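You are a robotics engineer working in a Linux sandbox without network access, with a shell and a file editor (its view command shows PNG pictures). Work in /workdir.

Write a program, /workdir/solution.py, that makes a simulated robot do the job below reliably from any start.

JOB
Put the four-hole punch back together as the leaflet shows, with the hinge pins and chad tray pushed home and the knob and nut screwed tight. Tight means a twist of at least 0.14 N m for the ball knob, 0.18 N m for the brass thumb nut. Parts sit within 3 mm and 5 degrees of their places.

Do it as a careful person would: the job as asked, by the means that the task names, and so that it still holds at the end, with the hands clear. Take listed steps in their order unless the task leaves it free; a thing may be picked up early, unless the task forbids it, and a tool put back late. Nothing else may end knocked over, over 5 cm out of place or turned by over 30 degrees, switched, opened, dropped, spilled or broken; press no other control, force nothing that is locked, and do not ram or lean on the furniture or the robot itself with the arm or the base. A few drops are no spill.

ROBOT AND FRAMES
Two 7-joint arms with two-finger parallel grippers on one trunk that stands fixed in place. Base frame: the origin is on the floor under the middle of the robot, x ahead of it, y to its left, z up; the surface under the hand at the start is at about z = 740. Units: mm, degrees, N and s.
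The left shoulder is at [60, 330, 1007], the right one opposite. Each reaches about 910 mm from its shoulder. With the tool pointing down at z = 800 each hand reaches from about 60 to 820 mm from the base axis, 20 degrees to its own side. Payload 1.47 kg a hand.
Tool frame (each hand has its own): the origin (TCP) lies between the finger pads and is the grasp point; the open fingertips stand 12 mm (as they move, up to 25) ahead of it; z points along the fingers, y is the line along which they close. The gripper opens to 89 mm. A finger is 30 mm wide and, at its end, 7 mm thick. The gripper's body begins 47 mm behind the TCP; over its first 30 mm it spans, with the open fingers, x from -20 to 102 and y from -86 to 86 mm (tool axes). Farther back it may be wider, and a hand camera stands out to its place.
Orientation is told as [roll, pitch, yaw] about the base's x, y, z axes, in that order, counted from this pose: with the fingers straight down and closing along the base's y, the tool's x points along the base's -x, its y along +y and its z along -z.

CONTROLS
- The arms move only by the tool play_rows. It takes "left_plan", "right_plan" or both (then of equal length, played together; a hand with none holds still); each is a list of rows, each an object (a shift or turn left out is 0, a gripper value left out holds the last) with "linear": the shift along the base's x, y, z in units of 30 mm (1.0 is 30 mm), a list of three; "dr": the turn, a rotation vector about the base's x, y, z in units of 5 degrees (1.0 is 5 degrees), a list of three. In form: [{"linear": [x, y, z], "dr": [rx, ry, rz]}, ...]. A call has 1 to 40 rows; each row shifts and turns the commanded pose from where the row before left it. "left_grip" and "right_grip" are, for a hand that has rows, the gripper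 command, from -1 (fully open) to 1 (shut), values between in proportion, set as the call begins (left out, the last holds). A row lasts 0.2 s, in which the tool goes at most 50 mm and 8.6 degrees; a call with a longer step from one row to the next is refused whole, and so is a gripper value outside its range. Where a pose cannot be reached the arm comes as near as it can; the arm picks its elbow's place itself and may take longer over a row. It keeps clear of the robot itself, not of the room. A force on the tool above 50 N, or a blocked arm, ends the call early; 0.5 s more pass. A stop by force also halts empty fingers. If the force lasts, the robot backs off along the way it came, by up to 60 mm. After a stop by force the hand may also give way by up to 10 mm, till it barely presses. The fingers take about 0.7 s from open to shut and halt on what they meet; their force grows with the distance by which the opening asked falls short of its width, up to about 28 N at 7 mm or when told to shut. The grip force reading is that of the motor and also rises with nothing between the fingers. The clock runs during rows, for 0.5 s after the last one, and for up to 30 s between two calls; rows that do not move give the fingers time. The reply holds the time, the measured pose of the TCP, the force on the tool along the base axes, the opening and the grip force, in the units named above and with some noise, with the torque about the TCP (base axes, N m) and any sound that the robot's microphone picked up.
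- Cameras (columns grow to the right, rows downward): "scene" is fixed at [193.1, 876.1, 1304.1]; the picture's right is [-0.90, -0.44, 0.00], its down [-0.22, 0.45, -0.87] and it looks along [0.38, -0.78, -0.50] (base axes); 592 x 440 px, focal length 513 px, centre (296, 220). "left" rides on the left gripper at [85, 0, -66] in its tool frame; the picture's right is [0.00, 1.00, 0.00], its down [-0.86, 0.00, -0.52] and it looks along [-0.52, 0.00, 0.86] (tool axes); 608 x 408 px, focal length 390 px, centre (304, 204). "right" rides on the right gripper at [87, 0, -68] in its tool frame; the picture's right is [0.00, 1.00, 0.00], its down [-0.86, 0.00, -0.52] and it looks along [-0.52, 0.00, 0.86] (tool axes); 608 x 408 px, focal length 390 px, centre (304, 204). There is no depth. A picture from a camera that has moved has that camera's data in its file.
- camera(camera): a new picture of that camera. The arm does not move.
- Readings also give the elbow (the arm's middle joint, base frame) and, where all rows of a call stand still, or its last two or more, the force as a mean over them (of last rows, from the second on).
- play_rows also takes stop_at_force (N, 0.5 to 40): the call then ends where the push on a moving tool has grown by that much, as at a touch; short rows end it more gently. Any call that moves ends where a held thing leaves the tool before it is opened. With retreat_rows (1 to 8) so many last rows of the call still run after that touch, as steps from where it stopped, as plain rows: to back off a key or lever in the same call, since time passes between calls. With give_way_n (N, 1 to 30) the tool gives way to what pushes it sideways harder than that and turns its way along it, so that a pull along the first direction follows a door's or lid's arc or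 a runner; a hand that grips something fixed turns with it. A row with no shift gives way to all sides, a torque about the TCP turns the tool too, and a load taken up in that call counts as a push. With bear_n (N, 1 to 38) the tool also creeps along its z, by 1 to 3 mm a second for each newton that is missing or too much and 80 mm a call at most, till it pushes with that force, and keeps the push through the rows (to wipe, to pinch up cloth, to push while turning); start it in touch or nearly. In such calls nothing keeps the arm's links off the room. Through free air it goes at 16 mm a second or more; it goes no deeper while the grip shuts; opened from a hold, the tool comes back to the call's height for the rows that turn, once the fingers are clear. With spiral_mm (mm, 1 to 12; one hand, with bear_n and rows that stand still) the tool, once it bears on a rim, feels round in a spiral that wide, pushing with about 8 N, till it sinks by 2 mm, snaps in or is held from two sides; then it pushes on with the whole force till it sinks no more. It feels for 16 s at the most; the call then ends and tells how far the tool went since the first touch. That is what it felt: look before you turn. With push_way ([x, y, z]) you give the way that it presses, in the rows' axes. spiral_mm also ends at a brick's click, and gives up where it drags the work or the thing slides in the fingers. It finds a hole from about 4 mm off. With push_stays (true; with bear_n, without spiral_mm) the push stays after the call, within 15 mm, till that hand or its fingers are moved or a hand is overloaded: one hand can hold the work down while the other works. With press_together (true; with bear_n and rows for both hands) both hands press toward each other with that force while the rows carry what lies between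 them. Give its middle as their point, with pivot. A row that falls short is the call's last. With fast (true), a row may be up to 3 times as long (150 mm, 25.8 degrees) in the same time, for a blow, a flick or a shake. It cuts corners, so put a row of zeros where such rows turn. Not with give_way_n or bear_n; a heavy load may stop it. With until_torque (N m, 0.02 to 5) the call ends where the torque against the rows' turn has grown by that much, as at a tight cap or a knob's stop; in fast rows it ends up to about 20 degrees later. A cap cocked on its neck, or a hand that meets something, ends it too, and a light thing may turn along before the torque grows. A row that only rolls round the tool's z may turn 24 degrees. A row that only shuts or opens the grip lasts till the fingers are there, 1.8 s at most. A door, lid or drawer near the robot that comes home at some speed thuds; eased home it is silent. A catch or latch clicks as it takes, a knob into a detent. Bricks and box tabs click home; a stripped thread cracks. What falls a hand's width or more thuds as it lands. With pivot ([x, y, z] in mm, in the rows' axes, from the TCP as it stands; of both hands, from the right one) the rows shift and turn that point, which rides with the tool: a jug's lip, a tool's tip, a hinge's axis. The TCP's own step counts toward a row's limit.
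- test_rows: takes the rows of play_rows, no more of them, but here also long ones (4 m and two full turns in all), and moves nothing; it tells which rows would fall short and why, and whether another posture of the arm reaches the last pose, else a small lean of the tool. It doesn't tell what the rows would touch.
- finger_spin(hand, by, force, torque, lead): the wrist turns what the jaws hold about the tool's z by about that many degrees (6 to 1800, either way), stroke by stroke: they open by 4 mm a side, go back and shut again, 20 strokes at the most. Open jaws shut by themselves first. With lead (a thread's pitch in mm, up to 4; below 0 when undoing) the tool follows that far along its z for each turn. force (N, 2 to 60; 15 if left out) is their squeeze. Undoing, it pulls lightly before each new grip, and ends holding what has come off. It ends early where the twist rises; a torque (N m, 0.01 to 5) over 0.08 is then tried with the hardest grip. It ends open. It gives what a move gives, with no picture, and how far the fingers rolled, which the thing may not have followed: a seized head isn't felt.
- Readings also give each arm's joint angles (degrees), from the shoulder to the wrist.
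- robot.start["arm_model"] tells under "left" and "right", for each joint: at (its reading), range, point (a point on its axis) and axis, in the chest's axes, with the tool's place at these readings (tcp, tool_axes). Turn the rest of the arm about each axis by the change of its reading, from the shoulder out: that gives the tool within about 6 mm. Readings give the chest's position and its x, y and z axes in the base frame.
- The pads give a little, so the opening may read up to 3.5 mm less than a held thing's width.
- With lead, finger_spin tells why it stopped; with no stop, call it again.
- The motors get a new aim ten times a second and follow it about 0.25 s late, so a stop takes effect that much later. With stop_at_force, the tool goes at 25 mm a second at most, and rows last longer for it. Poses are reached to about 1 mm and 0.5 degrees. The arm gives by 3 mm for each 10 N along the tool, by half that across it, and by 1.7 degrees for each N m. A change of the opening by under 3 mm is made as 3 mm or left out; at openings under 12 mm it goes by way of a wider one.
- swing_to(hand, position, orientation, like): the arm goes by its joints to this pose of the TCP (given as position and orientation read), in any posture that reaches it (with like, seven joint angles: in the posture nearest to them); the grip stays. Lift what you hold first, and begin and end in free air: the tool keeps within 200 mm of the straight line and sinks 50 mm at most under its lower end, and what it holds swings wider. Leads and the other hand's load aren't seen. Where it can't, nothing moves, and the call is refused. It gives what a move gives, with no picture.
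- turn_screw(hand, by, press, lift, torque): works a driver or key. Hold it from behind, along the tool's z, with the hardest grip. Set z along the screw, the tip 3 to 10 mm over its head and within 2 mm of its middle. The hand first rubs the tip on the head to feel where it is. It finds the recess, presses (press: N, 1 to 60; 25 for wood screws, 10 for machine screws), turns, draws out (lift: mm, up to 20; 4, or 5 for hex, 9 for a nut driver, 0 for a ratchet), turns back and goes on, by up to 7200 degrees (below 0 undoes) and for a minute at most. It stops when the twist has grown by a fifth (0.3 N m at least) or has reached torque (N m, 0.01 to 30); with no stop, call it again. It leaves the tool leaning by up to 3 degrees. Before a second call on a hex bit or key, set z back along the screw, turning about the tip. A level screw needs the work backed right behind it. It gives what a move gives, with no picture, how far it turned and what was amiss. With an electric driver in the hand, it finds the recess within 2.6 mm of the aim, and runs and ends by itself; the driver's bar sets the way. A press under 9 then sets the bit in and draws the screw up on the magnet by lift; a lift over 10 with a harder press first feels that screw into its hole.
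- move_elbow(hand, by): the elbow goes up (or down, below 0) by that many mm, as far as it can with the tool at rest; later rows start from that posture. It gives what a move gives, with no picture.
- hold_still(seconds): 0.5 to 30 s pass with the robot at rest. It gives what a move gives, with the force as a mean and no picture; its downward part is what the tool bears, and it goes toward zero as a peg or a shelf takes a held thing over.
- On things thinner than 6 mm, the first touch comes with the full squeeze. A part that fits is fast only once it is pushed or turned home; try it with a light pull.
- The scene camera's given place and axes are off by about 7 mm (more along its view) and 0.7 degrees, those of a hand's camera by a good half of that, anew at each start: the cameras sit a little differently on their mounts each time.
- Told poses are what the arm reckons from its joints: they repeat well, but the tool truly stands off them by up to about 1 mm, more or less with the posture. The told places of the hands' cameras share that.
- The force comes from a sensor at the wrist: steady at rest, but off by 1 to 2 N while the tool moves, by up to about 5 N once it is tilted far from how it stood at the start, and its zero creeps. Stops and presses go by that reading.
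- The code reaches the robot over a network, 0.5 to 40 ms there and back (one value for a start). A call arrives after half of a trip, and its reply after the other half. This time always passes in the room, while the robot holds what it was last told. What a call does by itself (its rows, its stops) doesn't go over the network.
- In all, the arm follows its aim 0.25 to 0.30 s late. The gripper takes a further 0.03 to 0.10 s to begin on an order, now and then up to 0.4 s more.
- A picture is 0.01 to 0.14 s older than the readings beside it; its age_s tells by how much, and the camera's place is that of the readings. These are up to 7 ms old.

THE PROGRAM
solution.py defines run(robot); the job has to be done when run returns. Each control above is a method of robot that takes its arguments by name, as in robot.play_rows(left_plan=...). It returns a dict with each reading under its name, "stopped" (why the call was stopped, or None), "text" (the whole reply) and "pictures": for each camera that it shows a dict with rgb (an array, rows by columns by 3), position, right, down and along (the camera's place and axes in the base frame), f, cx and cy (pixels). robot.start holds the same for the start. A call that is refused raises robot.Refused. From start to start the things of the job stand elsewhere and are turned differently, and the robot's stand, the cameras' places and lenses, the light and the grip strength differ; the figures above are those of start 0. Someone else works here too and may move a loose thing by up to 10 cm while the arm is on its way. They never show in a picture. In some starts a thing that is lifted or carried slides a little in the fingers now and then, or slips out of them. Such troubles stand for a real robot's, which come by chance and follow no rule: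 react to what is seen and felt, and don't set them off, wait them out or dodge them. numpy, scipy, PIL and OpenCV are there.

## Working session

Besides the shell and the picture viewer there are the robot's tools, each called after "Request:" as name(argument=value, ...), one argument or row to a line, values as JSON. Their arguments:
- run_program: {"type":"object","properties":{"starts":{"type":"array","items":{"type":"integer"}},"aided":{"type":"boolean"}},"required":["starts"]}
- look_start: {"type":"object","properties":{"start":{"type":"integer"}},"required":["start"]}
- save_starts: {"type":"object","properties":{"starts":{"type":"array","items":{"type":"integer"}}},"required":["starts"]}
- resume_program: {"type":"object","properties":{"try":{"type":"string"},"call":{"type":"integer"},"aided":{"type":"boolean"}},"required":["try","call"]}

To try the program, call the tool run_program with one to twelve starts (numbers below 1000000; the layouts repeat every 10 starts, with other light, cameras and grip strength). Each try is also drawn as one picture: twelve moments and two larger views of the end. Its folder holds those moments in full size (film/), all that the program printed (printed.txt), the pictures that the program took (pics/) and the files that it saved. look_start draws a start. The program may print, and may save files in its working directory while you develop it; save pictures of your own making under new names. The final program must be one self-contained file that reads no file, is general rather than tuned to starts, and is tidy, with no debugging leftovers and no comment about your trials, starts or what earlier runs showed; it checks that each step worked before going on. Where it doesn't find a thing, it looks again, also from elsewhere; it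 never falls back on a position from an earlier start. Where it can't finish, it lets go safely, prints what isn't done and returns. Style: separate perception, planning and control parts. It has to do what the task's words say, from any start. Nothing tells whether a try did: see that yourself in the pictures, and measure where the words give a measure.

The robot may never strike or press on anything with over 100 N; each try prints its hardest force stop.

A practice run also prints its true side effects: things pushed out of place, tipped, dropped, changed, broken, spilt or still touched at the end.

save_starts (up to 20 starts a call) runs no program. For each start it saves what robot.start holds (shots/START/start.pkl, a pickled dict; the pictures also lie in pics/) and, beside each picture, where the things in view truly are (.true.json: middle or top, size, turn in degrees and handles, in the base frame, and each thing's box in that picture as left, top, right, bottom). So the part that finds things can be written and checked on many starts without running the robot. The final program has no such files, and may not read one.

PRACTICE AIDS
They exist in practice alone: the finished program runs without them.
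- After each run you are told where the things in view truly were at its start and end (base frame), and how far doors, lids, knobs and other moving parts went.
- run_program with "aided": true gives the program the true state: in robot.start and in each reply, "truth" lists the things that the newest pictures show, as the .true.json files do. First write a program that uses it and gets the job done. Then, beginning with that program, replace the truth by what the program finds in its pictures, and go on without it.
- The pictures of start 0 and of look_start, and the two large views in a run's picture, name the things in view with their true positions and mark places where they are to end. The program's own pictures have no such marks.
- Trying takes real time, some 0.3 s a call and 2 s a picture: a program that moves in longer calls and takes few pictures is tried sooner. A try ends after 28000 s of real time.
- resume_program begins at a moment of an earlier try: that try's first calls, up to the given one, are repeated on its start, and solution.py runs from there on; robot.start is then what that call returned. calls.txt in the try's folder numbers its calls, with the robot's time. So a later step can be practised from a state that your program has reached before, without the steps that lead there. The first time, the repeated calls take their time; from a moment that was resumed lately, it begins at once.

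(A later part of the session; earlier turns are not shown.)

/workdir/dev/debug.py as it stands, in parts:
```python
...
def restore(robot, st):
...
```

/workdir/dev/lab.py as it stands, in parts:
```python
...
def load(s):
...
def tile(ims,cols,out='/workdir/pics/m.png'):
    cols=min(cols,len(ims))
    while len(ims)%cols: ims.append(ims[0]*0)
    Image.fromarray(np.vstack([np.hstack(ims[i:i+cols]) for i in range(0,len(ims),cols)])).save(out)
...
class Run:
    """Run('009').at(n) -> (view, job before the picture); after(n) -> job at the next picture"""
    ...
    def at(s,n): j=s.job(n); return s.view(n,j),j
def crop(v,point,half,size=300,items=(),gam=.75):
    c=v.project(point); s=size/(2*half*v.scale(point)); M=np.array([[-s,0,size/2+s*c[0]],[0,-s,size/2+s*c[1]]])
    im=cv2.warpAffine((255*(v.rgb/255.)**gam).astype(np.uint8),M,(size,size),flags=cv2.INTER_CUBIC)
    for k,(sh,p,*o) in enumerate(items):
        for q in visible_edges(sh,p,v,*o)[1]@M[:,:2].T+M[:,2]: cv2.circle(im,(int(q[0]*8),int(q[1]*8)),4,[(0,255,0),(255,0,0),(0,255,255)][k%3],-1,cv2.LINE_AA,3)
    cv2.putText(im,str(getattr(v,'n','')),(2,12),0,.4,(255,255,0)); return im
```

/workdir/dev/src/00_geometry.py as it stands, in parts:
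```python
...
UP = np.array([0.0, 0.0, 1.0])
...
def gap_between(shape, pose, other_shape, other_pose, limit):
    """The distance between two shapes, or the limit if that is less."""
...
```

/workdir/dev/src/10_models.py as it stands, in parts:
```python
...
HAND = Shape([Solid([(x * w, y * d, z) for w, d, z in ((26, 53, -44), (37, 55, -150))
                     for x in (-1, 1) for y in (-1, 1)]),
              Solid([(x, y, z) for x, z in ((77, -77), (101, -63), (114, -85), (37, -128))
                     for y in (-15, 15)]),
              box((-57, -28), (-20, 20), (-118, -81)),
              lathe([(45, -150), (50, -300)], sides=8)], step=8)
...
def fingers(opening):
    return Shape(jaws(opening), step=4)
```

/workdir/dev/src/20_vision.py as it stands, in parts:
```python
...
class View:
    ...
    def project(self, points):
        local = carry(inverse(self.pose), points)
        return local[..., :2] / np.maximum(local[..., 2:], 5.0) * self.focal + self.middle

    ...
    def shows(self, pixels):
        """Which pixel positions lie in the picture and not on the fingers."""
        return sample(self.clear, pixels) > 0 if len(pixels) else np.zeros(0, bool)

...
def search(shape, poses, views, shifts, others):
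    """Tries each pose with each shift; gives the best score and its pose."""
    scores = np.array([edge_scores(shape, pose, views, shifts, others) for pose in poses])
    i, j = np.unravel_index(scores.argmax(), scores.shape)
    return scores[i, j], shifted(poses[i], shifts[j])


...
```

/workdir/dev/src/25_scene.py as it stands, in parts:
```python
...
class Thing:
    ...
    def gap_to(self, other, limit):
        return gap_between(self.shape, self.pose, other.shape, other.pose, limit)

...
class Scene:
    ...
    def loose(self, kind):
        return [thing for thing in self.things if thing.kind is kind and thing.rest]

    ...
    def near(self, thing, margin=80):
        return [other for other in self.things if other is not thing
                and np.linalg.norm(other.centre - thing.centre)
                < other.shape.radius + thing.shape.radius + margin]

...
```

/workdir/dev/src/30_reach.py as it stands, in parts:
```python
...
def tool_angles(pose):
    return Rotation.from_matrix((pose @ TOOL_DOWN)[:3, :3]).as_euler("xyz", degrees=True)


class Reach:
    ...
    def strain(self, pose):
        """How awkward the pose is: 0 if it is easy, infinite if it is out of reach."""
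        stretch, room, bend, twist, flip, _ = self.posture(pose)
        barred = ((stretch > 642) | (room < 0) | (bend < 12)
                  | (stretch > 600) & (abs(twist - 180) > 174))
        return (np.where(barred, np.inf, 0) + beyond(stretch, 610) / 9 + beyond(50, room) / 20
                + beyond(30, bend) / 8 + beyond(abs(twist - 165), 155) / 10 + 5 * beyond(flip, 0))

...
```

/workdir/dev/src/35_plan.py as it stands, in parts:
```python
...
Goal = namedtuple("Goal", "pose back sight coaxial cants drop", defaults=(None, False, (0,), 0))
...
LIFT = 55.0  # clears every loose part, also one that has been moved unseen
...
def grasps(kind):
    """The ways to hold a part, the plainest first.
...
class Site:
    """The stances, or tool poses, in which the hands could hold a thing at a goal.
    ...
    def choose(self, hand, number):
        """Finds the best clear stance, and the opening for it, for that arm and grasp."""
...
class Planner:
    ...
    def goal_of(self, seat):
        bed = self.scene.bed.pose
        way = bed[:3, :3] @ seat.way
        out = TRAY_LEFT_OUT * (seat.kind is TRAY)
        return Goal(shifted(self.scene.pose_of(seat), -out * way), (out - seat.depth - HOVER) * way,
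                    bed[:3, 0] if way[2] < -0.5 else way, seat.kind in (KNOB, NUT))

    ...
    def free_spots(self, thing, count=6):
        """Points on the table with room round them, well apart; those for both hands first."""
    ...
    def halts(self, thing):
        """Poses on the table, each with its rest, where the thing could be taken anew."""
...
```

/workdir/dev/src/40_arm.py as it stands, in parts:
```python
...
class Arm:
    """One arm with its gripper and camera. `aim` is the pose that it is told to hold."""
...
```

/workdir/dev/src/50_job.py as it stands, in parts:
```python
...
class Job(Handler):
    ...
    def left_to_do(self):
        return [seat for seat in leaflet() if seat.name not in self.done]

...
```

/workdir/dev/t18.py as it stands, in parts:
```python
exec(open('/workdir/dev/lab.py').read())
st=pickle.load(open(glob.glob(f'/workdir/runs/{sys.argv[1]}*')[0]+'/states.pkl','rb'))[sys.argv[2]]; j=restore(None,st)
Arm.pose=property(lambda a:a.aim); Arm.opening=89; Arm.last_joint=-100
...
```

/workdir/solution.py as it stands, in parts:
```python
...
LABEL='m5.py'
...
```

Request:
run_program(
  starts=[81,82,83,84],
  aided=true,
)

```text
start 81: the program ran to its end; ended at 706 s after 297 calls; force stops 0; side effects: none; picture: runs/028_start81/film.png
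truly, at the start (base frame, mm): punch bed middle [542.0, -76.0, 795.0], turned -91.0 degrees; punch head middle [431.0, -129.0, 755.0], turned -34.0 degrees; return spring middle [680.0, 228.0, 753.0], turned -112.0 degrees; punch pin middle [462.0, 428.0, 766.0], turned -75.0 degrees; punch head middle [353.0, -167.0, 755.0], turned 165.0 degrees; return spring middle [514.0, 313.0, 753.0], turned -92.0 degrees; punch pin middle [445.0, 1.0, 766.0], turned -131.0 degrees; punch head middle [473.0, -478.0, 755.0], turned 144.0 degrees; return spring middle [743.0, 349.0, 753.0], turned -5.0 degrees; punch pin middle [372.0, 43.0, 766.0], turned 168.0 degrees; punch head middle [564.0, -353.0, 755.0], turned -83.0 degrees; return spring middle [685.0, 294.0, 753.0], turned -140.0 degrees; punch pin middle [527.0, 167.0, 766.0], turned -122.0 degrees; punch lever plate middle [362.0, 228.0, 754.0], turned -89.0 degrees; hinge pin middle [333.0, -29.0, 750.0], turned -19.0 degrees; hinge pin middle [296.0, -99.0, 750.0], turned 12.0 degrees
truly, at the end (base frame, mm): punch bed middle [542.0, -76.0, 795.0], turned -91.0 degrees; punch head middle [721.0, 1.0, 754.0], turned -126.0 degrees; return spring middle [680.0, 228.0, 753.0], turned -112.0 degrees; punch head middle [553.0, -36.0, 781.0], turned -91.0 degrees; return spring middle [514.0, 313.0, 753.0], turned -92.0 degrees; punch pin middle [445.0, 1.0, 766.0], turned -131.0 degrees; punch head middle [550.0, -196.0, 781.0], turned -91.0 degrees; return spring middle [743.0, 349.0, 753.0], turned -5.0 degrees; punch pin middle [372.0, 43.0, 766.0], turned 168.0 degrees; punch head middle [552.0, -116.0, 781.0], turned -91.0 degrees; return spring middle [685.0, 294.0, 753.0], turned -140.0 degrees; punch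 pin middle [527.0, 167.0, 766.0], turned -122.0 degrees; punch lever plate middle [362.0, 228.0, 754.0], turned -89.0 degrees; hinge pin middle [333.0, -29.0, 750.0], turned -19.0 degrees; hinge pin middle [296.0, -99.0, 750.0], turned 12.0 degrees; paper stop middle [380.0, -54.0, 749.0], turned -166.0 degrees
Trouble: the left arm INJECT punch head 14/16.
 at call 121
left ['punch head 4']
e} is to be seen")
<run_path>.Lost: no loose punch head is to be seen

start 82: the program ran to its end; ended at 1162 s after 431 calls; force stops 0; side effects: none; picture: runs/028_start82/film.png
truly, at the start (base frame, mm): punch bed middle [529.0, 160.0, 802.0], turned -83.0 degrees; punch head middle [586.0, -203.0, 763.0], turned 126.0 degrees; return spring middle [622.0, 671.0, 761.0], turned 100.0 degrees; punch pin middle [428.0, 573.0, 774.0], turned 115.0 degrees; punch head middle [654.0, -164.0, 763.0], turned -7.0 degrees; return spring middle [598.0, 624.0, 761.0], turned -116.0 degrees; punch pin middle [444.0, 659.0, 774.0], turned -29.0 degrees; punch head middle [575.0, -84.0, 763.0], turned -163.0 degrees; return spring middle [439.0, 536.0, 761.0], turned 177.0 degrees; punch pin middle [655.0, 426.0, 774.0], turned -9.0 degrees; punch head middle [512.0, -245.0, 763.0], turned 124.0 degrees; return spring middle [459.0, 479.0, 761.0], turned 64.0 degrees; punch pin middle [308.0, 624.0, 774.0], turned -174.0 degrees; punch lever plate middle [316.0, 404.0, 761.0], turned -74.0 degrees; hinge pin middle [334.0, 130.0, 757.0], turned 8.0 degrees; hinge pin middle [426.0, 109.0, 757.0], turned -28.0 degrees
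truly, at the end (base frame, mm): punch bed middle [529.0, 160.0, 802.0], turned -83.0 degrees; punch head middle [599.0, -44.0, 762.0], turned -21.0 degrees; return spring middle [622.0, 671.0, 761.0], turned 100.0 degrees; punch pin middle [428.0, 573.0, 774.0], turned 115.0 degrees; punch head middle [425.0, -111.0, 772.0], turned -91.0 degrees; return spring middle [598.0, 624.0, 761.0], turned -116.0 degrees; punch pin middle [444.0, 659.0, 774.0], turned -29.0 degrees; punch head middle [545.0, 121.0, 789.0], turned -83.0 degrees; return spring middle [439.0, 536.0, 761.0], turned 177.0 degrees; punch pin middle [655.0, 426.0, 774.0], turned -9.0 degrees; punch head middle [554.0, 42.0, 789.0], turned -83.0 degrees; return spring middle [459.0, 479.0, 761.0], turned 64.0 degrees; punch pin middle [308.0, 624.0, 774.0], turned -174.0 degrees; punch lever plate middle [316.0, 404.0, 761.0], turned -74.0 degrees; hinge pin middle [334.0, 130.0, 757.0], turned 8.0 degrees; hinge pin middle [426.0, 109.0, 757.0], turned -28.0 degrees
Trouble: the right arm INJECT punch head 20/62.
 at call 77
Trouble: the right arm stopped in row 14 (right hand): the held thing left the tool; the commanded pose is now the measured one.
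 at call 120
Trouble: the left arm INJECT punch head 1/15.
 at call 204
Trouble: no hand can bring the punch head there.
 at call 240
Trouble: no hand can bring the punch head there.
 at call 272
Trouble: no hand can bring the punch head there.
 at call 303
Trouble: no hand can bring the punch head there.
 at call 335
Trouble: no hand can bring the punch head there.
 at call 366
Trouble: no hand can bring the punch head there.
 at call 398
Trouble: no hand can bring the punch head there.
left ['punch head 3']
ain and again")
<run_path>.Lost: the same step failed again and again

start 83: the program ran to its end; ended at 469 s after 326 calls; force stops 0; side effects: none; picture: runs/028_start83/film.png
truly, at the start (base frame, mm): punch bed middle [555.0, 28.0, 796.0], turned -91.0 degrees; punch head middle [454.0, -278.0, 756.0], turned 134.0 degrees; return spring middle [521.0, 514.0, 754.0], turned -148.0 degrees; punch pin middle [681.0, 476.0, 767.0], turned -63.0 degrees; punch head middle [658.0, -275.0, 756.0], turned -32.0 degrees; return spring middle [494.0, 345.0, 754.0], turned -86.0 degrees; punch pin middle [464.0, 308.0, 767.0], turned 49.0 degrees; punch head middle [367.0, -1.0, 756.0], turned 162.0 degrees; return spring middle [704.0, 351.0, 754.0], turned 89.0 degrees; punch pin middle [729.0, 432.0, 767.0], turned 12.0 degrees; punch head middle [554.0, -382.0, 756.0], turned -58.0 degrees; return spring middle [552.0, 372.0, 754.0], turned -26.0 degrees; punch pin middle [497.0, 402.0, 767.0], turned 119.0 degrees; punch lever plate middle [343.0, 324.0, 755.0], turned -81.0 degrees; hinge pin middle [392.0, 79.0, 751.0], turned 7.0 degrees; hinge pin middle [339.0, 132.0, 751.0], turned 8.0 degrees
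truly, at the end (base frame, mm): punch bed middle [555.0, 28.0, 796.0], turned -91.0 degrees; punch head middle [566.0, 68.0, 782.0], turned -91.0 degrees; punch pin middle [681.0, 476.0, 767.0], turned -63.0 degrees; punch head middle [565.0, -12.0, 782.0], turned -91.0 degrees; punch pin middle [464.0, 308.0, 767.0], turned 49.0 degrees; punch head middle [567.0, 148.0, 782.0], turned -91.0 degrees; return spring middle [557.0, 286.0, 749.0], turned 0.0 degrees; punch pin middle [729.0, 432.0, 767.0], turned 12.0 degrees; punch head middle [563.0, -92.0, 782.0], turned -91.0 degrees; punch pin middle [497.0, 402.0, 767.0], turned 119.0 degrees; punch lever plate middle [343.0, 324.0, 755.0], turned -81.0 degrees; hinge pin middle [392.0, 79.0, 751.0], turned 7.0 degrees; hinge pin middle [339.0, 132.0, 751.0], turned 8.0 degrees; paper stop middle [449.0, 109.0, 750.0], turned -42.0 degrees; chad tray middle [349.0, -245.0, 754.0], turned -92.0 degrees; ball knob middle [454.0, 36.0, 763.0], turned -96.0 degrees
Trouble: the left arm INJECT return spring 12/30.
 at call 166
Trouble: the left arm INJECT return spring 2/31.
 at call 210
Trouble: no hand can bring the return spring there.
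 at call 260
Trouble: no hand can bring the return spring there.
 at call 270
Trouble: no hand can bring the return spring there.
 at call 279
Trouble: no hand can bring the return spring there.
 at call 288
Trouble: no hand can bring the return spring there.
 at call 297
Trouble: no hand can bring the return spring there.
 at call 306
Trouble: no hand can bring the return spring there.
 at call 315
Trouble: no hand can bring the return spring there.
left ['return spring 4']
ain and again")
<run_path>.Lost: the same step failed again and again

start 84: the program ran to its end; ended at 1440 s after 768 calls; force stops 0; side effects: none; picture: runs/028_start84/film.png
truly, at the start (base frame, mm): punch bed middle [615.0, 48.0, 796.0], turned -91.0 degrees; punch head middle [738.0, -260.0, 757.0], turned 42.0 degrees; return spring middle [686.0, 339.0, 755.0], turned -3.0 degrees; punch pin middle [723.0, 350.0, 768.0], turned 26.0 degrees; punch head middle [566.0, -358.0, 757.0], turned -127.0 degrees; return spring middle [645.0, 456.0, 755.0], turned -88.0 degrees; punch pin middle [818.0, 264.0, 768.0], turned 136.0 degrees; punch head middle [688.0, -342.0, 757.0], turned -152.0 degrees; return spring middle [528.0, 68.0, 755.0], turned -27.0 degrees; punch pin middle [615.0, 485.0, 768.0], turned -171.0 degrees; punch head middle [514.0, -142.0, 757.0], turned -31.0 degrees; return spring middle [694.0, 423.0, 755.0], turned 43.0 degrees; punch pin middle [532.0, -35.0, 768.0], turned 92.0 degrees; punch lever plate middle [440.0, 311.0, 755.0], turned -89.0 degrees; hinge pin middle [449.0, -23.0, 751.0], turned -22.0 degrees; hinge pin middle [386.0, 78.0, 751.0], turned -30.0 degrees
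truly, at the end (base frame, mm): punch bed middle [615.0, 48.0, 796.0], turned -91.0 degrees; punch head middle [627.0, 168.0, 783.0], turned -89.0 degrees; punch pin middle [608.0, -72.0, 799.0], turned -4.0 degrees; punch head middle [625.0, 8.0, 783.0], turned -89.0 degrees; return spring middle [609.0, 89.0, 801.0], turned 166.0 degrees; punch pin middle [609.0, 88.0, 798.0], turned 0.0 degrees; punch head middle [624.0, -72.0, 783.0], turned -90.0 degrees; punch pin middle [611.0, 168.0, 799.0], turned 168.0 degrees; punch head middle [626.0, 88.0, 783.0], turned -90.0 degrees; punch lever plate middle [624.0, 73.0, 830.0], turned -91.0 degrees; hinge pin middle [478.0, 3.0, 751.0], turned -25.0 degrees; hinge pin middle [386.0, 78.0, 751.0], turned -30.0 degrees; paper stop middle [331.0, 154.0, 751.0], turned -72.0 degrees; chad tray middle [402.0, -293.0, 755.0], turned -101.0 degrees; ball knob middle [447.0, 53.0, 764.0], turned -168.0 degrees; brass thumb nut middle [515.0, -249.0, 751.0], turned 127.0 degrees
Trouble: the right arm INJECT punch head 18/55.
 at call 97
Trouble: the left arm INJECT punch head 3/15.
 at call 297
Trouble: the left arm INJECT punch pin 6/69.
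 at call 462
Trouble: the left arm INJECT punch pin 12/23.
 at call 527
Trouble: no hand can bring the punch pin there.
 at call 561
Trouble: the left arm INJECT lever plate 17/18.
 at call 646
left ['lever plate']
} is to be seen")
<run_path>.Lost: no loose lever plate is to be seen
```

```bash
cd /workdir/dev; cat v.py; for s in 81 82 83 84; do echo == $s; grep -E "update|look_for" ../runs/028_start$s/trace.txt | tail -n 40 | awk 'NR<=2|| NR>=38' | cut -c1-520; done; ls ../runs/028_start81/film
```

```text
exec(open('/workdir/dev/lab.py').read())
# v.py RUN n,n,.. [half] : crops round the load or the focus, with the believed shapes
R=Run(sys.argv[1]); half=float(sys.argv[3]) if len(sys.argv)>3 else 40; ims=[]
for n in eval(sys.argv[2]+','):
    v,j=R.at(n); a=v.arm
    if a.load: a.load.pose=v.tool@a.held; t=a.load; c=t.centre
    else: c=j.focus; t=min(j.scene.things,key=lambda t:np.linalg.norm(t.centre-c))
    ims.append(crop(v,c,half,280,[(t.shape,t.pose)]))
    print(n,[(u['name'],u['centre'],u['yaw'],u['tilt']) for u in v.truth or [] if np.linalg.norm(u['centre']-c)<half],c.round(1))
tile(ims,4)
== 81
[61] update 21s bed(542,-75)0/0.00 stan(728,-77)0/0.50 tray(300,-353)0/0.67 plat(362,228)0/0.71 rack(598,250)0/0.78 head(353,-166)0/0.55 pin(296,-99)0/0.52 head(431,-128)0/0.55 head(472,-478)0/0.58 pin(333,-28)0/0.52 stop(380,-54)0/0.71 knob(288,-168)0/0.74 head(564,-353)0/0.57 pin(526,166)0/0.63 pin(445,0)0/0.57 pin(372,43)0/0.54 spri(742,348)0/0.64 nut(265,32)0/0.76 spri(684,294)0/0.64 spri(679,227)0/0.62 spri(514,313)0/0.66 pin(462,428)0/0.64
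[133] update 4s bed(542,-75)0/0.69 stan(728,-77)0/0.50 tray(300,-353)0/0.67 plat(362,228)0/0.71 rack(598,250)0/0.78 head(353,-166)0/0.55 pin(296,-99)0/0.52 pin(333,-28)0/0.52 stop(380,-54)0/0.71 knob(288,-168)0/0.74 pin(526,166)0/0.63 pin(372,43)0/0.54 spri(742,348)0/0.64 nut(265,32)0/0.76 spri(684,294)0/0.64 spri(679,227)0/0.62 spri(514,313)0/0.66 pin(462,428)0/0.64 pin(445,1)0/0.58
== 82
[231] update 2s bed(528,159)0/0.61 stan(706,186)0/0.56 plat(315,403)0/0.70 rack(516,482)0/0.80 pin(333,129)0/0.52 nut(290,-114)0/0.78 knob(466,378)0/0.78 pin(443,658)0/0.65 pin(308,623)0/0.67 spri(622,670)0/0.68 spri(458,478)0/0.65 pin(428,573)0/0.65 spri(597,623)0/0.64 spri(438,536)0/0.67 pin(654,425)0/0.49 tray(384,-188)0/0.54 head(599,-43)2/0.53 pin(426,108)0/0.53 stop(418,179)0/0.75
[231] look_for punch head 31s [(-0.24, [482.0, 89.0, 801.0], 4), (-0.25, [481.0, 97.0, 788.0], 2), (-0.25, [492.0, 48.0, 788.0], 3)]
[420] look_for punch head 28s [(-0.24, [625.0, 218.0, 761.0], 3), (-0.24, [624.0, 218.0, 761.0], 2), (-0.25, [471.0, 218.0, 788.0], 3)]
[429] update 1s bed(528,159)0/0.61 stan(706,186)0/0.56 plat(315,403)0/0.70 rack(516,482)0/0.80 pin(333,129)0/0.52 nut(290,-114)0/0.78 pin(443,658)0/0.65 pin(308,623)0/0.67 spri(622,670)0/0.68 spri(458,478)0/0.65 pin(428,573)0/0.65 spri(597,623)0/0.64 spri(438,536)0/0.67 pin(654,425)0/0.49 tray(384,-188)0/0.54 head(598,-44)2/0.54 pin(425,108)0/0.53 knob(466,378)0/0.73 stop(417,179)0/0.74
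[429] look_for punch head 38s [(-0.24, [633.0, 154.0, 762.0], 0), (-0.24, [633.0, 154.0, 762.0], 1), (-0.24, [634.0, 155.0, 761.0], 3)]
== 83
[61] update 19s bed(554,27)0/0.00 stan(743,33)0/0.57 tray(349,-245)0/0.63 plat(342,324)0/0.72 rack(599,354)0/0.79 head(454,-278)0/0.59 head(366,-1)0/0.61 head(554,-381)0/0.61 head(657,-274)0/0.55 pin(338,131)0/0.52 pin(392,78)0/0.52 nut(446,-123)0/0.78 stop(448,108)0/0.70 pin(728,431)0/0.61 knob(453,35)0/0.76 pin(496,402)0/0.66 pin(680,475)0/0.63 pin(463,308)0/0.65 spri(520,513)0/0.67 spri(704,351)0/0.66 spri(494,345)0/0.66 spri(551,372)0/0.58
[176] update 3s bed(554,28)0/0.60 stan(743,33)0/0.57 tray(349,-245)0/0.63 plat(342,324)0/0.72 rack(599,354)0/0.79 pin(338,131)0/0.52 nut(446,-123)0/0.78 pin(728,431)0/0.61 pin(496,402)0/0.66 pin(680,475)0/0.63 spri(520,513)0/0.67 spri(551,372)0/0.58 pin(463,308)0/0.64 pin(392,78)0/0.51 knob(453,35)0/0.73 stop(448,108)0/0.73 spri(493,344)0/0.67 spri(556,286)1/0.53
== 84
[199] look_for punch head 22s []
[208] update 4s bed(615,48)0/0.62 stan(792,16)0/0.62 stop(331,153)0/0.78 tray(401,-293)0/0.65 nut(514,-248)0/0.78 pin(532,-35)0/0.47 pin(385,77)0/0.52 pin(449,-22)0/0.49 knob(447,52)0/0.76 spri(528,67)0/0.70 plat(440,310)0/0.70 pin(817,263)0/0.47 rack(638,333)0/0.80 pin(614,485)0/0.63 pin(722,349)0/0.57 spri(694,422)0/0.64 spri(645,455)0/0.67 spri(685,338)0/0.68
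[748] update 2s bed(614,48)0/0.60 stan(792,16)0/0.62 rack(638,333)0/0.80 pin(385,77)0/0.52 pin(476,2)0/0.43 knob(446,52)0/0.71 stop(331,153)0/0.70 tray(401,-293)0/0.65 nut(514,-248)0/0.76
[757] update 2s bed(614,48)0/0.60 stan(792,16)0/0.62 rack(638,333)0/0.80 pin(385,77)0/0.52 pin(476,2)0/0.43 knob(446,52)0/0.71 stop(331,153)0/0.70 tray(401,-293)0/0.65 nut(514,-248)0/0.76
[766] update 2s bed(614,48)0/0.60 stan(792,16)0/0.62 rack(638,333)0/0.80 pin(385,77)0/0.52 pin(476,2)0/0.43 knob(446,52)0/0.71 stop(331,153)0/0.70 tray(401,-293)0/0.73 nut(514,-248)0/0.78
00_0s.png
01_28s.png
02_44s.png
03_87s.png
04_106s.png
05_134s.png
06_160s.png
07_259s.png
08_327s.png
09_471s.png
10_591s.png
11_706s.png
```

```bash
cd /workdir/dev; cat > w.py <<'EOF'
exec(open('/workdir/dev/lab.py').read())
# w.py RUN:from-to:x,y,z:half[:count] ... crops round a point from the views that show it
ims=[]
for a in sys.argv[1:]:
    r,rg,p,h,*c=a.split(':'); R=Run(r); lo,hi=map(int,rg.split('-')); p=np.array(eval(p),float); k=0
    for n in R.ns:
        if lo<=n<=hi:
            v,j=R.at(n)
            if v.shows(v.project(p[None]))[0]:
                ims.append(crop(v,p,float(h),250)); k+=1
                if k>=int((c or [3])[0]): break
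tile(ims,4 if len(ims)%3 else 3)
EOF
python w.py 028_start81:121-300:721,1,754:90 028_start82:204-240:599,-44,762:90 028_start83:210-260:557,286,749:70 028_start84:646-700:624,73,830:200; cat src/20_vision.py
```

```text
# ======================================================================================
# Perception: pictures and the fitting of shapes
# ======================================================================================

USUAL_TABLE = 740.0
COARSE_TO_FINE = (16, 10, 6, 4, 3, 2)  # how far to look for edges, in pixels


class Camera:
    """A hand camera: where it is told to sit on the tool, and the correction to that."""

    def __init__(self, picture, tool):
        self.mount = inverse(tool) @ self.told_pose(picture)
        self.correction = np.eye(4)
        self.table_tones = None

    @staticmethod
    def told_pose(picture):
        pose = frame(*picture["position"])
        axes = np.array([picture["right"], picture["down"], picture["along"]], float).T
        pose[:3, :3] = Rotation.from_matrix(axes).as_matrix()
        return pose


def sample(image, pixels):
    """The image's values at pixel positions (an array of two or three dimensions)."""
    grid = np.ascontiguousarray(pixels, np.float32).reshape(len(pixels), -1, 2)
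    values = cv2.remap(image, grid, None, cv2.INTER_LINEAR, borderMode=cv2.BORDER_REPLICATE)
    return values.reshape(pixels.shape[:-1] + image.shape[2:])


def disc(radius):
    size = 2 * int(round(radius)) + 1
    return cv2.getStructuringElement(cv2.MORPH_ELLIPSE, (size, size))


class View:
    """One picture of a hand camera."""

    def __init__(self, picture, camera, opening):
        self.rgb = np.asarray(picture["rgb"])
        self.camera, self.opening = camera, opening
        self.told = camera.told_pose(picture)
        self.tool = self.told @ inverse(camera.mount)
        self.focal = picture["f"]
        self.middle = np.array([picture["cx"], picture["cy"]]) - 0.5
        self.edge_maps, self.wiped = {}, np.zeros(self.rgb.shape[:2], np.uint8)

    @property
    def pose(self):
        return self.told @ self.camera.correction

    @property
    def eye(self):
        return self.pose[:3, 3]

    def project(self, points):
        local = carry(inverse(self.pose), points)
        return local[..., :2] / np.maximum(local[..., 2:], 5.0) * self.focal + self.middle

    def on_level(self, pixels, z):
        """Where the rays through the pixels meet the level z."""
        flat = (np.asarray(pixels, float) - self.middle) / self.focal
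        rays = np.concatenate([flat, np.ones_like(flat[..., :1])], -1) @ self.pose[:3, :3].T
        return self.eye + rays * (z - self.eye[2]) / np.minimum(rays[..., 2:], -1e-3)

    def scale(self, point):
        """Pixels per mm at that point."""
        return self.focal / max(carry(inverse(self.pose), point)[2], 30.0)

    def cover(self, solids, pose):
        """A mask of the pixels that the solids cover."""
        mask = np.zeros(self.rgb.shape[:2], np.uint8)
        for solid in solids:
            corners = carry(pose, solid.corners)
            if ((corners - self.eye) @ self.pose[:3, 2]).max() > 5:
                pixels = np.round(self.project(corners) * 8).astype(np.int32)
                cv2.fillConvexPoly(mask, cv2.convexHull(pixels), 1, shift=3)
        return mask

    def shows(self, pixels):
        """Which pixel positions lie in the picture and not on the fingers."""
        return sample(self.clear, pixels) > 0 if len(pixels) else np.zeros(0, bool)

    def learn_table(self):
        """Takes the table's colour, for this camera, from the strip in front of the robot."""
        pixels = self.project(grid(400, 8) * [0.25, 1, 0] + [400, 0, USUAL_TABLE])
        self.camera.table_tones = np.median(sample(self.tones, pixels[self.shows(pixels)]), 0)

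    @cached_property
    def clear(self):
        mask = 1 - cv2.dilate(self.cover(jaws(round(self.opening)), self.tool), disc(3))
        mask[:3], mask[-3:], mask[:, :3], mask[:, -3:] = 0, 0, 0, 0
        return mask

    @cached_property
    def channels(self):
        """Brightness and two colour differences, scaled to a common exposure."""
        rgb = self.rgb.astype(np.float32)
        r, g, b = cv2.split(rgb * np.float32(130 / max(np.percentile(rgb[::4, ::4], 75), 50)))
        return cv2.merge([(r + g + b) / 3, 0.7 * (r - b), 0.9 * (g - (r + b) / 2)])

    @cached_property
    def tones(self):
        """Lightness, warmth and magenta cast, as logarithms."""
        r, g, b = cv2.split(np.log(cv2.GaussianBlur(self.rgb.astype(np.float32), (0, 0), 1) + 6))
        return cv2.merge([(r + g + b) / 3, r - b, (r + b) / 2 - g])

    @cached_property
    def colours(self):
        """For each colour, a mask from 0 to 1. Colours are judged against the table's."""
        light, warm, magenta = cv2.split(self.tones - self.camera.table_tones)
        purple = (magenta > 0.2) & (warm < 0.15)
        red = (warm > 0.45) & (magenta > 0.12)
        yellow = (warm > 0.45) & ~red
        plain = ~(purple | red | yellow)
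        dark = plain & ((light < -1.2) | (light < -0.55) & (warm > 0.05))
        grey = np.maximum(plain * np.clip((warm - 0.08) / 0.08, 0, 1), dark)
        glare = (self.rgb[..., :2].min(2) > 0.93 * self.rgb.max()) & (light > 0.3)
        busy = np.uint8(cv2.morphologyEx(light, cv2.MORPH_GRADIENT, disc(1)) > 0.12)
        steel = np.maximum(grey, plain * cv2.morphologyEx(busy, cv2.MORPH_CLOSE, disc(2)))
        masks = {"purple": purple, "red": red, "yellow": np.maximum(yellow, 0.5 * glare),
                 "dark": dark, "grey": grey, "steel": steel, "any": np.maximum(grey, ~plain)}
        return {name: mask.astype(np.float32) for name, mask in masks.items()}

    @cached_property
    def coils(self):
        """Yellowness with the gaps between a spring's coils closed."""
        r, g, b = cv2.split(cv2.GaussianBlur(self.rgb.astype(np.float32), (0, 0), 0.7))
        yellow = np.clip(((r + g) / 2 - b) / (r + g + b + 30) * 300, 0, 25) * 3
        return cv2.morphologyEx(yellow, cv2.MORPH_CLOSE, disc(7))[..., None]

    @cached_property
    def blurred_coils(self):
        return cv2.GaussianBlur(self.coils, (0, 0), 2)

    @cached_property
    def matte(self):
        """The channels without the narrow streaks of glare that lie on polished steel."""
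        light, warm, green = cv2.split(self.channels)
        return cv2.merge([cv2.morphologyEx(light, cv2.MORPH_OPEN, disc(3)), 2 * warm, green])

    def directions(self, image):
        """The edge directions in the image of that name, less the edges that were wiped."""
        if image not in self.edge_maps:
            found = edge_directions(getattr(self, image))
            self.edge_maps[image] = found * (1 - self.wiped[..., None])
        return self.edge_maps[image]


def edge_directions(image):
    """Edge directions as doubled-angle vectors, near unit length on any clear edge."""
    smooth = cv2.GaussianBlur(image, (0, 0), 0.8)
    gx = np.atleast_3d(cv2.Sobel(smooth, cv2.CV_32F, 1, 0, scale=1 / 8))
    gy = np.atleast_3d(cv2.Sobel(smooth, cv2.CV_32F, 0, 1, scale=1 / 8))
    xx, yy, xy = (cv2.GaussianBlur((a * b).sum(2), (0, 0), 0.7)
                  for a, b in ((gx, gx), (gy, gy), (gx, gy)))
    energy = xx + yy
    norm = 0.5 * energy + 0.5 * cv2.dilate(energy, disc(2)) + 3 * np.median(energy) + 3
    return cv2.merge([(xx - yy) / norm, 2 * xy / norm])


def visible_edges(shape, pose, view, others=(), masked=True):
    """The shape's edge points that the view shows, their pixels and their pixel normals."""
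    eye = carry(inverse(pose), view.eye)
    chosen = np.flatnonzero(shape.facing(eye))
    points = carry(pose, shape.points[chosen])
    pixels = view.project(points)
    inside = ((pixels > 3) & (pixels < np.array(view.rgb.shape[1::-1]) - 4)).all(1)
    keep = inside & view.shows(pixels) if masked else inside
    chosen, points, pixels = chosen[keep], points[keep], pixels[keep]
    keep = ~shape.hides(shape.points[chosen], eye, -0.15)
    for other in others:
        back = inverse(other.pose)
        keep[keep] = ~other.shape.hides(carry(back, points[keep]), carry(back, view.eye), -0.1)
    along = view.project(points + shape.tangents[chosen] @ pose[:3, :3].T * 0.1) - pixels
    normals = unit(along)[:, ::-1] * [1, -1]
    return shape.points[chosen[keep]], pixels[keep], normals[keep]


def doubled(normals):
    return np.stack([normals[:, 0] ** 2 - normals[:, 1] ** 2, 2 * normals.prod(1)], 1)


def nearest_edges(image, pixels, normals, reach):
    """Looks along each normal for an image edge; gives its offset and a weight for it."""
    offsets = np.arange(-reach - 1.5, reach + 1.51, 0.5)
    lines = pixels[:, None] + offsets[:, None] * normals[:, None]
    sideways = normals[:, None, ::-1] * [1, -1]
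    profile = sum(sample(image, lines + k * sideways) for k in (-2, -1, 0, 1, 2)) / 5
    slope = np.linalg.norm(profile[:, 3:] - profile[:, :-3], axis=2) / 1.5
    before, here, after = slope[:, :-2], slope[:, 1:-1], slope[:, 2:]
    places = offsets[1:-4] + 0.75
    peaks = (here >= before) & (here > after)
    best = np.argmax(peaks * np.sqrt(here) * np.exp(-0.7 * (places / reach) ** 2), axis=1)
    rows = np.arange(len(pixels))
    a, b, c = before[rows, best], here[rows, best], after[rows, best]
    fine = np.clip(0.25 * (c - a) / np.maximum(2 * b - a - c, 1e-6), -0.25, 0.25)
    return places[best] + fine, peaks[rows, best] * b ** 2 / (b ** 2 + 25)


class Matches:
    """Edge points of a shape, paired with the edges found next to them in one view.

    Over a long reach, and for a spring, only the outline of the shape's colour is used.
    """

    def __init__(self, shape, pose, view, reach, others=(), masked=True):
        points, pixels, normals = visible_edges(shape, pose, view, others, masked)
        image = view.matte if shape is PIN.shape else view.channels
        if len(pixels) and (reach > 5 or shape is SPRING.shape):
            cover = view.cover(shape.coloured, pose)
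            outer = sample(cover, pixels + 2 * normals) != sample(cover, pixels - 2 * normals)
            points, pixels, normals = points[outer], pixels[outer], normals[outer]
            image = view.coils if reach <= 5 else 60 * view.colours[shape.colour][..., None]
        self.view, self.points, self.normals = view, points, normals
        self.targets, self.weights = pixels, np.zeros(0)
        if len(pixels):
            offsets, self.weights = nearest_edges(image, pixels, normals, reach)
            self.targets = pixels + offsets[:, None] * normals

    def errors(self, pose):
        pixels = self.view.project(carry(pose, self.points))
        return ((pixels - self.targets) * self.normals).sum(1)


def solve(errors, weights, start, spread, tolerance):
    """Robust least squares over values that are expected within `spread` of zero."""
    values, spread = np.array(start, float), np.asarray(spread, float)
    free = np.flatnonzero(spread > 0)
    base = errors(values)
    nudges = np.eye(len(values))[free] * 1e-3
    slopes = np.stack([(errors(values + nudge) - base) / 1e-3 for nudge in nudges], 1)
    stiffness, step = 1 / spread[free] ** 2, np.zeros(len(free))
    for _ in range(6):
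        trust = weights / (1 + ((base + slopes @ step) / tolerance) ** 2) ** 2
        step = -np.linalg.solve(slopes.T @ (slopes * trust[:, None]) + np.diag(stiffness),
                                slopes.T @ (trust * base) + stiffness * values[free])
    values[free] += step
    return values


def fit(shape, pose, views, spread, others=(), axes=None, reaches=(4, 3, 2, 1.5)):
    """Moves the pose onto the edges in the views.

    `spread` tells how far it may be off in shift and turn, about `axes` (by default
    the base's axes, set in the shape's middle).
    """
    axes = frame(*carry(pose, shape.centre)) if axes is None else axes
    local, values = inverse(axes) @ pose, np.zeros(6)
    for reach in reaches:
        matches = [Matches(shape, pose, view, reach, others) for view in views]
        values = solve(
            lambda v: np.concatenate([m.errors(axes @ frame(*v) @ local) for m in matches]),
            np.concatenate([m.weights for m in matches]), values, spread, 0.7 * reach)
        pose = axes @ frame(*values) @ local
    return pose


def calibrate(views, shape, pose):
    """Corrects the cameras' mounts from views of one thing and of the fingers.

    Gives the thing's pose.
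    """
    cameras = list({view.camera: None for view in views})
    tips = [fingertips_shape(view.opening) for view in views]
    spread = [10, 10, 10, 0, 0, 5] + [3, 3, 6, 0.5, 0.5, 0.5] * len(cameras)
    first_view = len(spread)
    spread += [0.25] * 3 * len(views)

    def poses(values):
        for camera, correction in zip(cameras, values[6:first_view].reshape(-1, 6)):
            camera.correction = frame(*correction)
        thing = pose @ frame(*values[:6])
        return ([shifted(thing, play) for play in values[first_view:].reshape(-1, 3)]
                + [view.tool for view in views])

    values = np.zeros(len(spread))
    for reach in (40, 28, 18, 12, 8, 6, 4, 3, 2, 1.5):
        matches = [Matches(shape, at, view, reach) for view, at in zip(views, poses(values))]
        matches += [Matches(t, v.tool, v, reach + 1, masked=False) for t, v in zip(tips, views)]
        weights = [m.weights * (1 if i < len(views) else 0.1) for i, m in enumerate(matches)]
        values = solve(lambda v: np.concatenate([m.errors(at) for m, at in zip(matches, poses(v))]),
                       np.concatenate(weights), values, spread, 0.7 * reach)
    poses(values)
    return pose @ frame(*values[:6])


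def edge_scores(shape, pose, views, shifts, others=(), masked=True, most=120):
    """For each shift of the pose, how well the shape's edges agree with the views, to 1."""
    total, count = np.zeros(len(shifts)), 0
    for view in views:
        points, _, normals = visible_edges(shape, pose, view, others, masked)
        if len(points):
            stride = 1 + len(points) // most
            pixels = view.project(carry(pose, points[::stride]) + shifts[:, None])
            coiled = shape is SPRING.shape and view.scale(pose[:3, 3]) > 2.9
            image = "blurred_coils" if coiled else "matte" if shape is PIN.shape else "channels"
            agreement = sample(view.directions(image), pixels) * doubled(normals[::stride])
            total += agreement.sum(2).mean(1) * len(points)
            count += len(points)
    return total / (count + 8)


def edge_score(shape, pose, views, others=(), masked=True):
    return float(edge_scores(shape, pose, views, np.zeros((1, 3)), others, masked, 400)[0])


def search(shape, poses, views, shifts, others):
    """Tries each pose with each shift; gives the best score and its pose."""
    scores = np.array([edge_scores(shape, pose, views, shifts, others) for pose in poses])
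    i, j = np.unravel_index(scores.argmax(), scores.shape)
    return scores[i, j], shifted(poses[i], shifts[j])


def grid(radius, step, axes=(0, 1)):
    """Shifts that fill a circle (or a ball) across the given axes."""
    line = np.arange(-int(radius / step), int(radius / step) + 1) * step
    shifts = np.zeros((len(line) ** len(axes), 3))
    shifts[:, axes] = np.stack(np.meshgrid(*[line] * len(axes)), -1).reshape(len(shifts), -1)
    return shifts[np.linalg.norm(shifts, axis=1) <= radius]
```

View /workdir/pics/m.png

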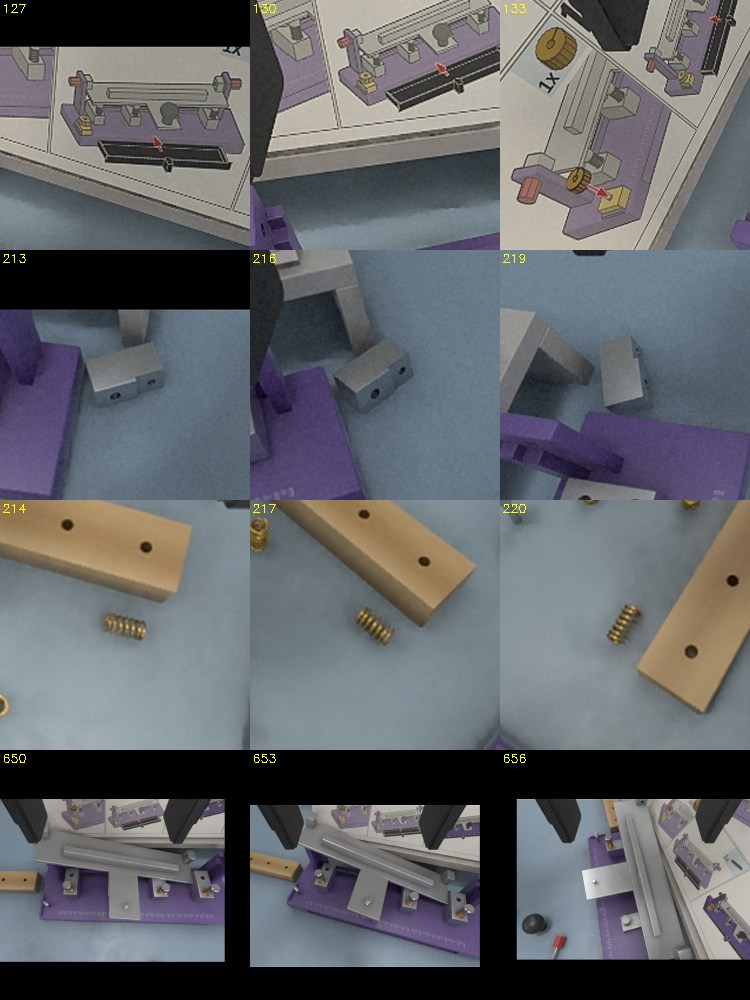

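```bash
cd /workdir/runs; python - <<'EOF'
import glob,re
for d in sorted(glob.glob('0[12]*_start*')):
    try: L=open(d+'/trace.txt').read().split('\n')
    except: continue
    picks=0; out=[]
    for i,l in enumerate(L):
        if '] pick ' in l: picks+=1; pk=l; 
        if 'left the tool' in l:
            m=re.search(r'\[([-\d.]+), ([-\d.]+), ([-\d.]+)\]',l); nm=re.search(r'pick (.*?) \[(.*?)\]',pk); c=[float(x) for x in nm[2].split()]
            p=[float(m[k]) for k in (1,2,3)]
            out.append('%s d%.0f h%.0f'%(nm[1].split()[-1],((p[0]-c[0])**2+(p[1]-c[1])**2)**.5,p[2]-c[2]))
    if picks>8: print(d,picks,out)
EOF
```

```text
Traceback (most recent call last):
  File "<stdin>", line 9, in <module>
NameError: name 'pk' is not defined
```

```bash
cd /workdir/runs; cat > ../dev/slips.py <<'EOF'
import glob,re,sys
for d in sorted(glob.glob('/workdir/runs/'+sys.argv[1]+'*_start*')):
    try: L=open(d+'/trace.txt').read().split('\n')
    except: continue
    picks=0; out=[]; pk=None
    for i,l in enumerate(L):
        if '] pick ' in l: picks+=1; pk=l; 
        if 'left the tool' in l and pk:
            m=re.search(r'\[([-\d.]+), ([-\d.]+), ([-\d.]+)\]',l); nm=re.search(r'pick (.*?) \[(.*?)\]',pk); c=[float(x) for x in nm[2].split()]
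            p=[float(m[k]) for k in (1,2,3)]
            out.append('#%d %s d%.0f h%.0f'%(picks,nm[1].split()[-1],((p[0]-c[0])**2+(p[1]-c[1])**2)**.5,p[2]-c[2]))
    if picks>8: print(d[14:],picks,out)
EOF
python ../dev/slips.py '0[12]'
```

```text
022_start60 14 []
024_start68 10 []
025_start60 17 ['#7 spring d343 h111']
025_start62 21 []
025_start63 17 []
025_start67 15 ['#1 head d129 h155', '#11 pin d113 h174']
026_start73 26 ['#8 spring d240 h106', '#12 pin d23 h209', '#23 nut d115 h73']
026_start76 10 []
026_start77 20 []
026_start78 24 []
027_start70 20 []
027_start71 23 ['#1 head d72 h154']
027_start74 20 []
027_start75 20 []
027_start76 21 []
027_start79 21 []
028_start83 9 []
028_start84 20 []
```

```bash
cd /workdir/dev; cat > t26.py <<'EOF'
exec(open('/workdir/dev/lab.py').read())
# why no plan: t26.py RUN LABEL
Arm.pose=property(lambda a:a.aim); Arm.opening=89; Arm.last_joint=-100
S=pickle.load(open(glob.glob(f'/workdir/runs/{sys.argv[1]}*')[0]+'/states.pkl','rb'))
j=restore(None,S[sys.argv[2]]); P=j.planner
seat=j.left_to_do()[0]; goal=P.goal_of(seat)
for th in j.scene.loose(seat.kind):
    s=Site(P,th,Goal(th.pose,LIFT*UP,cants=(0,7,-7)),th.rest); n=np.isfinite(s.bounds).sum()
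    for k in np.argwhere(np.isfinite(s.bounds)): s.choose(*k)
    print(th.centre,th.kind.rests.index(th.rest),n,'clear',np.isfinite(s.bounds).sum(),s.bounds.min(),[(o.kind.name,round(th.gap_to(o,60))) for o in j.scene.near(th) if th.gap_to(o,60)<60],'spots',len(P.free_spots(th)),len(list(P.halts(th))))
    for k in sorted(np.argwhere(np.isfinite(s.bounds)).tolist(),key=lambda k:s.bounds[tuple(k)])[:6]: print('  ',k,s.bounds[tuple(k)].round(1),tool_angles(s.chosen[tuple(k)][0]),s.grasps[k[1]].pinch[:3,3])
EOF
python t26.py 028_start83 "recover 270"; python t26.py 028_start82 "recover 272";  python t26.py 028_start84 "recover 561"
```

```text
[556.18 285.79 747.92] 1 38 clear 0 inf [('rack', 15)] spots 6 50
[598.95 -44.15 761.1 ] 2 507 clear 0 inf [('bed', 5), ('leaflet stand', 9), ('punch head', 51)] spots 6 287
[ 671.25 -106.05  748.12] 1 133 clear 0 inf [('bed', -6), ('leaflet stand', 50), ('punch head', 20)] spots 6 40
```

```bash
cd /workdir/dev; cat >> t26.py <<'EOF'
    for h in (0,1):
      for i in np.argsort(s.costs[h])[:3]:
        t=s.tools[i]; w=s.grasps[s.index[i]].width+8
        print(h,s.costs[h][i].round(1),tool_angles(t),P.arms[h].reach.strain(t).round(1),[(o.kind.name,k,round(g,1)) for o in j.scene.things if o is not th for k,b in enumerate((fingers(round(w)),HAND)) for g in [gap_between(b,t,o.shape,o.pose,9)] if g<9])
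EOF
python t26.py 028_start83 "recover 270"; sed -n 30,204p src/00_geometry.py
```

```text
[556.18 285.79 747.92] 1 38 clear 0 inf [('rack', 15)] spots 6 50
0 5.5 [ -0.    40.   -90.04] 0.0 [('bed', 1, np.float64(-6.8)), ('rack', 0, np.float64(-2.2))]
0 6.1 [ -0.    50.   -90.04] 0.0 [('bed', 1, np.float64(-30.3)), ('punch head', 1, np.float64(-2.5)), ('rack', 0, np.float64(-2.2))]
0 6.4 [  0.   -40.    89.96] 0.0 [('bed', 1, np.float64(-10.9)), ('punch head', 1, np.float64(-11.7)), ('rack', 0, np.float64(-2.2))]
1 2.6 [ 0.    0.   89.96] 0.0 [('bed', 1, np.float64(6.1)), ('rack', 0, np.float64(-1.7))]
1 2.7 [ 0.   -0.   89.96] 0.0 [('bed', 1, np.float64(5.9)), ('rack', 0, np.float64(-2.2))]
1 2.9 [ 0.    0.   89.96] 0.0 [('bed', 1, np.float64(8.8)), ('rack', 0, np.float64(-1.5))]
def frame(x=0.0, y=0.0, z=0.0, roll=0.0, pitch=0.0, yaw=0.0):
    """The pose with this origin, turned about the fixed x, y and z axes in that order."""
    angles = np.radians([roll, pitch, yaw])
    (ca, cb, cc), (sa, sb, sc) = np.cos(angles), np.sin(angles)
    return np.array([[cc * cb, cc * sb * sa - sc * ca, cc * sb * ca + sc * sa, x],
                     [sc * cb, sc * sb * sa + cc * ca, sc * sb * ca - cc * sa, y],
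                     [-sb, cb * sa, cb * ca, z],
                     [0.0, 0.0, 0.0, 1.0]])


def inverse(pose):
    result = np.eye(4)
    result[:3, :3] = pose[:3, :3].T
    result[:3, 3] = -pose[:3, :3].T @ pose[:3, 3]
    return result


def carry(pose, points):
    """Points given in the pose's own frame, told in its parent frame."""
    return np.asarray(points, float) @ pose[:3, :3].T + pose[:3, 3]


def shifted(pose, shift):
    result = pose.copy()
    result[..., :3, 3] += shift
    return result


def unit(vectors):
    return vectors / (np.linalg.norm(vectors, axis=-1, keepdims=True) + 1e-12)


def first(entry):
    return entry[0]


def wrap(angle):
    return (angle + 180.0) % 360.0 - 180.0


def dot(a, b):
    return (a * b).sum(-1)


def bearing(vectors):
    return np.degrees(np.arctan2(vectors[..., 1], vectors[..., 0]))


def angle_between(a, b):
    return np.degrees(np.arccos(np.clip(dot(unit(a), unit(b)), -1, 1)))


def turn_between(start, end):
    """The rotation vector, in the parent frame, that turns one pose into the other."""
    return Rotation.from_matrix(end[:3, :3] @ start[:3, :3].T).as_rotvec(degrees=True)


def distance(a, b):
    return float(np.linalg.norm(a[:3, 3] - b[:3, 3]))


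class Solid:
    """A convex body: its corners, its face planes and the edges between them."""

    def __init__(self, corners, colour=None):
        self.corners = np.asarray(corners, float)
        self.colour = colour
        hull = ConvexHull(self.corners)
        self.planes = np.unique(hull.equations.round(5), axis=0)
        self.centre = (self.corners.min(0) + self.corners.max(0)) / 2
        self.radius = np.linalg.norm(self.corners - self.centre, axis=1).max()
        self.edges = []
        for i, neighbours in enumerate(hull.neighbors):
            for k, j in enumerate(neighbours):
                one, other = hull.equations[i, :3], hull.equations[j, :3]
                if j > i and one @ other < 0.9999:
                    a, b = self.corners[np.delete(hull.simplices[i], k)]
                    self.edges.append((a, b, one, other))

    def gap(self, points):
        """How far each point lies outside, at least; below zero for points inside."""
        return (points @ self.planes[:, :3].T + self.planes[:, 3]).max(axis=1)

    def hides(self, points, eye, grow):
        """Which of the points the body, grown by so much, hides from the eye."""
        at_point = points @ self.planes[:, :3].T + self.planes[:, 3] - grow
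        slope = self.planes[:, :3] @ eye + self.planes[:, 3] - grow - at_point
        crossing = -at_point / np.where(np.abs(slope) < 1e-9, 1e-9, slope)
        enter = np.where(slope < 0, crossing, 0.0).max(axis=1)
        leave = np.where(slope < 0, 1.0, crossing).min(axis=1)
        return np.maximum(enter, 0.0) < np.minimum(leave, 1.0)


def box(xs, ys, zs, colour=None):
    return Solid(list(itertools.product(xs, ys, zs)), colour)


def circle(radius, z=0.0, sides=24):
    angles = (np.arange(sides) + 0.5) * 2 * np.pi / sides
    return np.stack([radius * np.cos(angles), radius * np.sin(angles), np.full(sides, z)], 1)


def lathe(profile, colour=None, at=np.eye(4), sides=24):
    """A convex body of revolution about the z axis of `at`, from (radius, height) pairs."""
    return Solid(carry(at, np.vstack([circle(r, z, sides) for r, z in profile])), colour)


def outline(corners, normal):
    """The edges of a closed figure drawn on a face."""
    corners, normal = np.asarray(corners, float), np.asarray(normal, float)
    return [(a, b, normal, normal) for a, b in zip(corners, np.roll(corners, 1, axis=0))]


def rim(radius, at):
    """The edges of a hole's rim in a face whose normal is the z axis of `at`."""
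    return outline(carry(at, circle(radius * 1.02, sides=16)), at[:3, 2])


class Shape:
    """Convex solids and face markings, with sample points along all their edges."""

    def __init__(self, solids, marks=(), step=2.0):
        self.solids = solids
        self.coloured = [solid for solid in solids if solid.colour]
        self.colour = self.coloured[0].colour if self.coloured else None
        self.corners = np.vstack([solid.corners for solid in solids])
        self.centre = (self.corners.min(0) + self.corners.max(0)) / 2
        self.radius = np.linalg.norm(self.corners - self.centre, axis=1).max()
        rows = []
        for a, b, one, other in [e for solid in solids for e in solid.edges] + list(marks):
            length = np.linalg.norm(b - a)
            count = max(1, int(length / step + 0.37))
            for share in (np.arange(count) + 0.5) / count:
                rows.append(np.r_[a + share * (b - a), (b - a) / length, one, other])
        self.points, self.tangents, self.first, self.second = np.split(np.array(rows), 4, 1)
        one, other, both = (self.contains(self.points + 0.1 * (a * self.first + b * self.second))
                            for a, b in ((1, -1), (-1, 1), (1, 1)))
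        self.seams = (one ^ other) & ~both
        bend = (self.first * self.second).sum(1)
        self.rounded = (bend > 0.8) & (bend < 0.9999)

    def contains(self, points):
        return np.any([solid.gap(points) < -0.01 for solid in self.solids], axis=0)

    def facing(self, eye):
        """Which edge points face the eye. Seams between flush solids don't show."""
        sight = eye - self.points
        one, other = (sight * self.first).sum(1) > 0, (sight * self.second).sum(1) > 0
        return np.where(self.rounded, one ^ other, one | other) & ~self.seams

    def hides(self, points, eye, grow):
        hidden = np.zeros(len(points), bool)
        for solid in self.solids:
            hidden |= solid.hides(points, eye, grow)
        return hidden

    def gap(self, points, limit):
        """The least distance of the points from the shape, or the limit if that is less."""
        for solid in self.solids:
            near = np.abs(points - solid.centre).max(axis=1) < solid.radius + limit
            if near.any():
                limit = min(limit, solid.gap(points[near]).min())
        return limit


def gap_between(shape, pose, other_shape, other_pose, limit):
    """The distance between two shapes, or the limit if that is less."""
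    relative = inverse(other_pose) @ pose
    apart = np.linalg.norm(carry(relative, shape.centre) - other_shape.centre)
    if apart < shape.radius + other_shape.radius + limit:
        limit = other_shape.gap(carry(relative, shape.points), limit)
        limit = shape.gap(carry(inverse(relative), other_shape.points), limit)
    return limit
```

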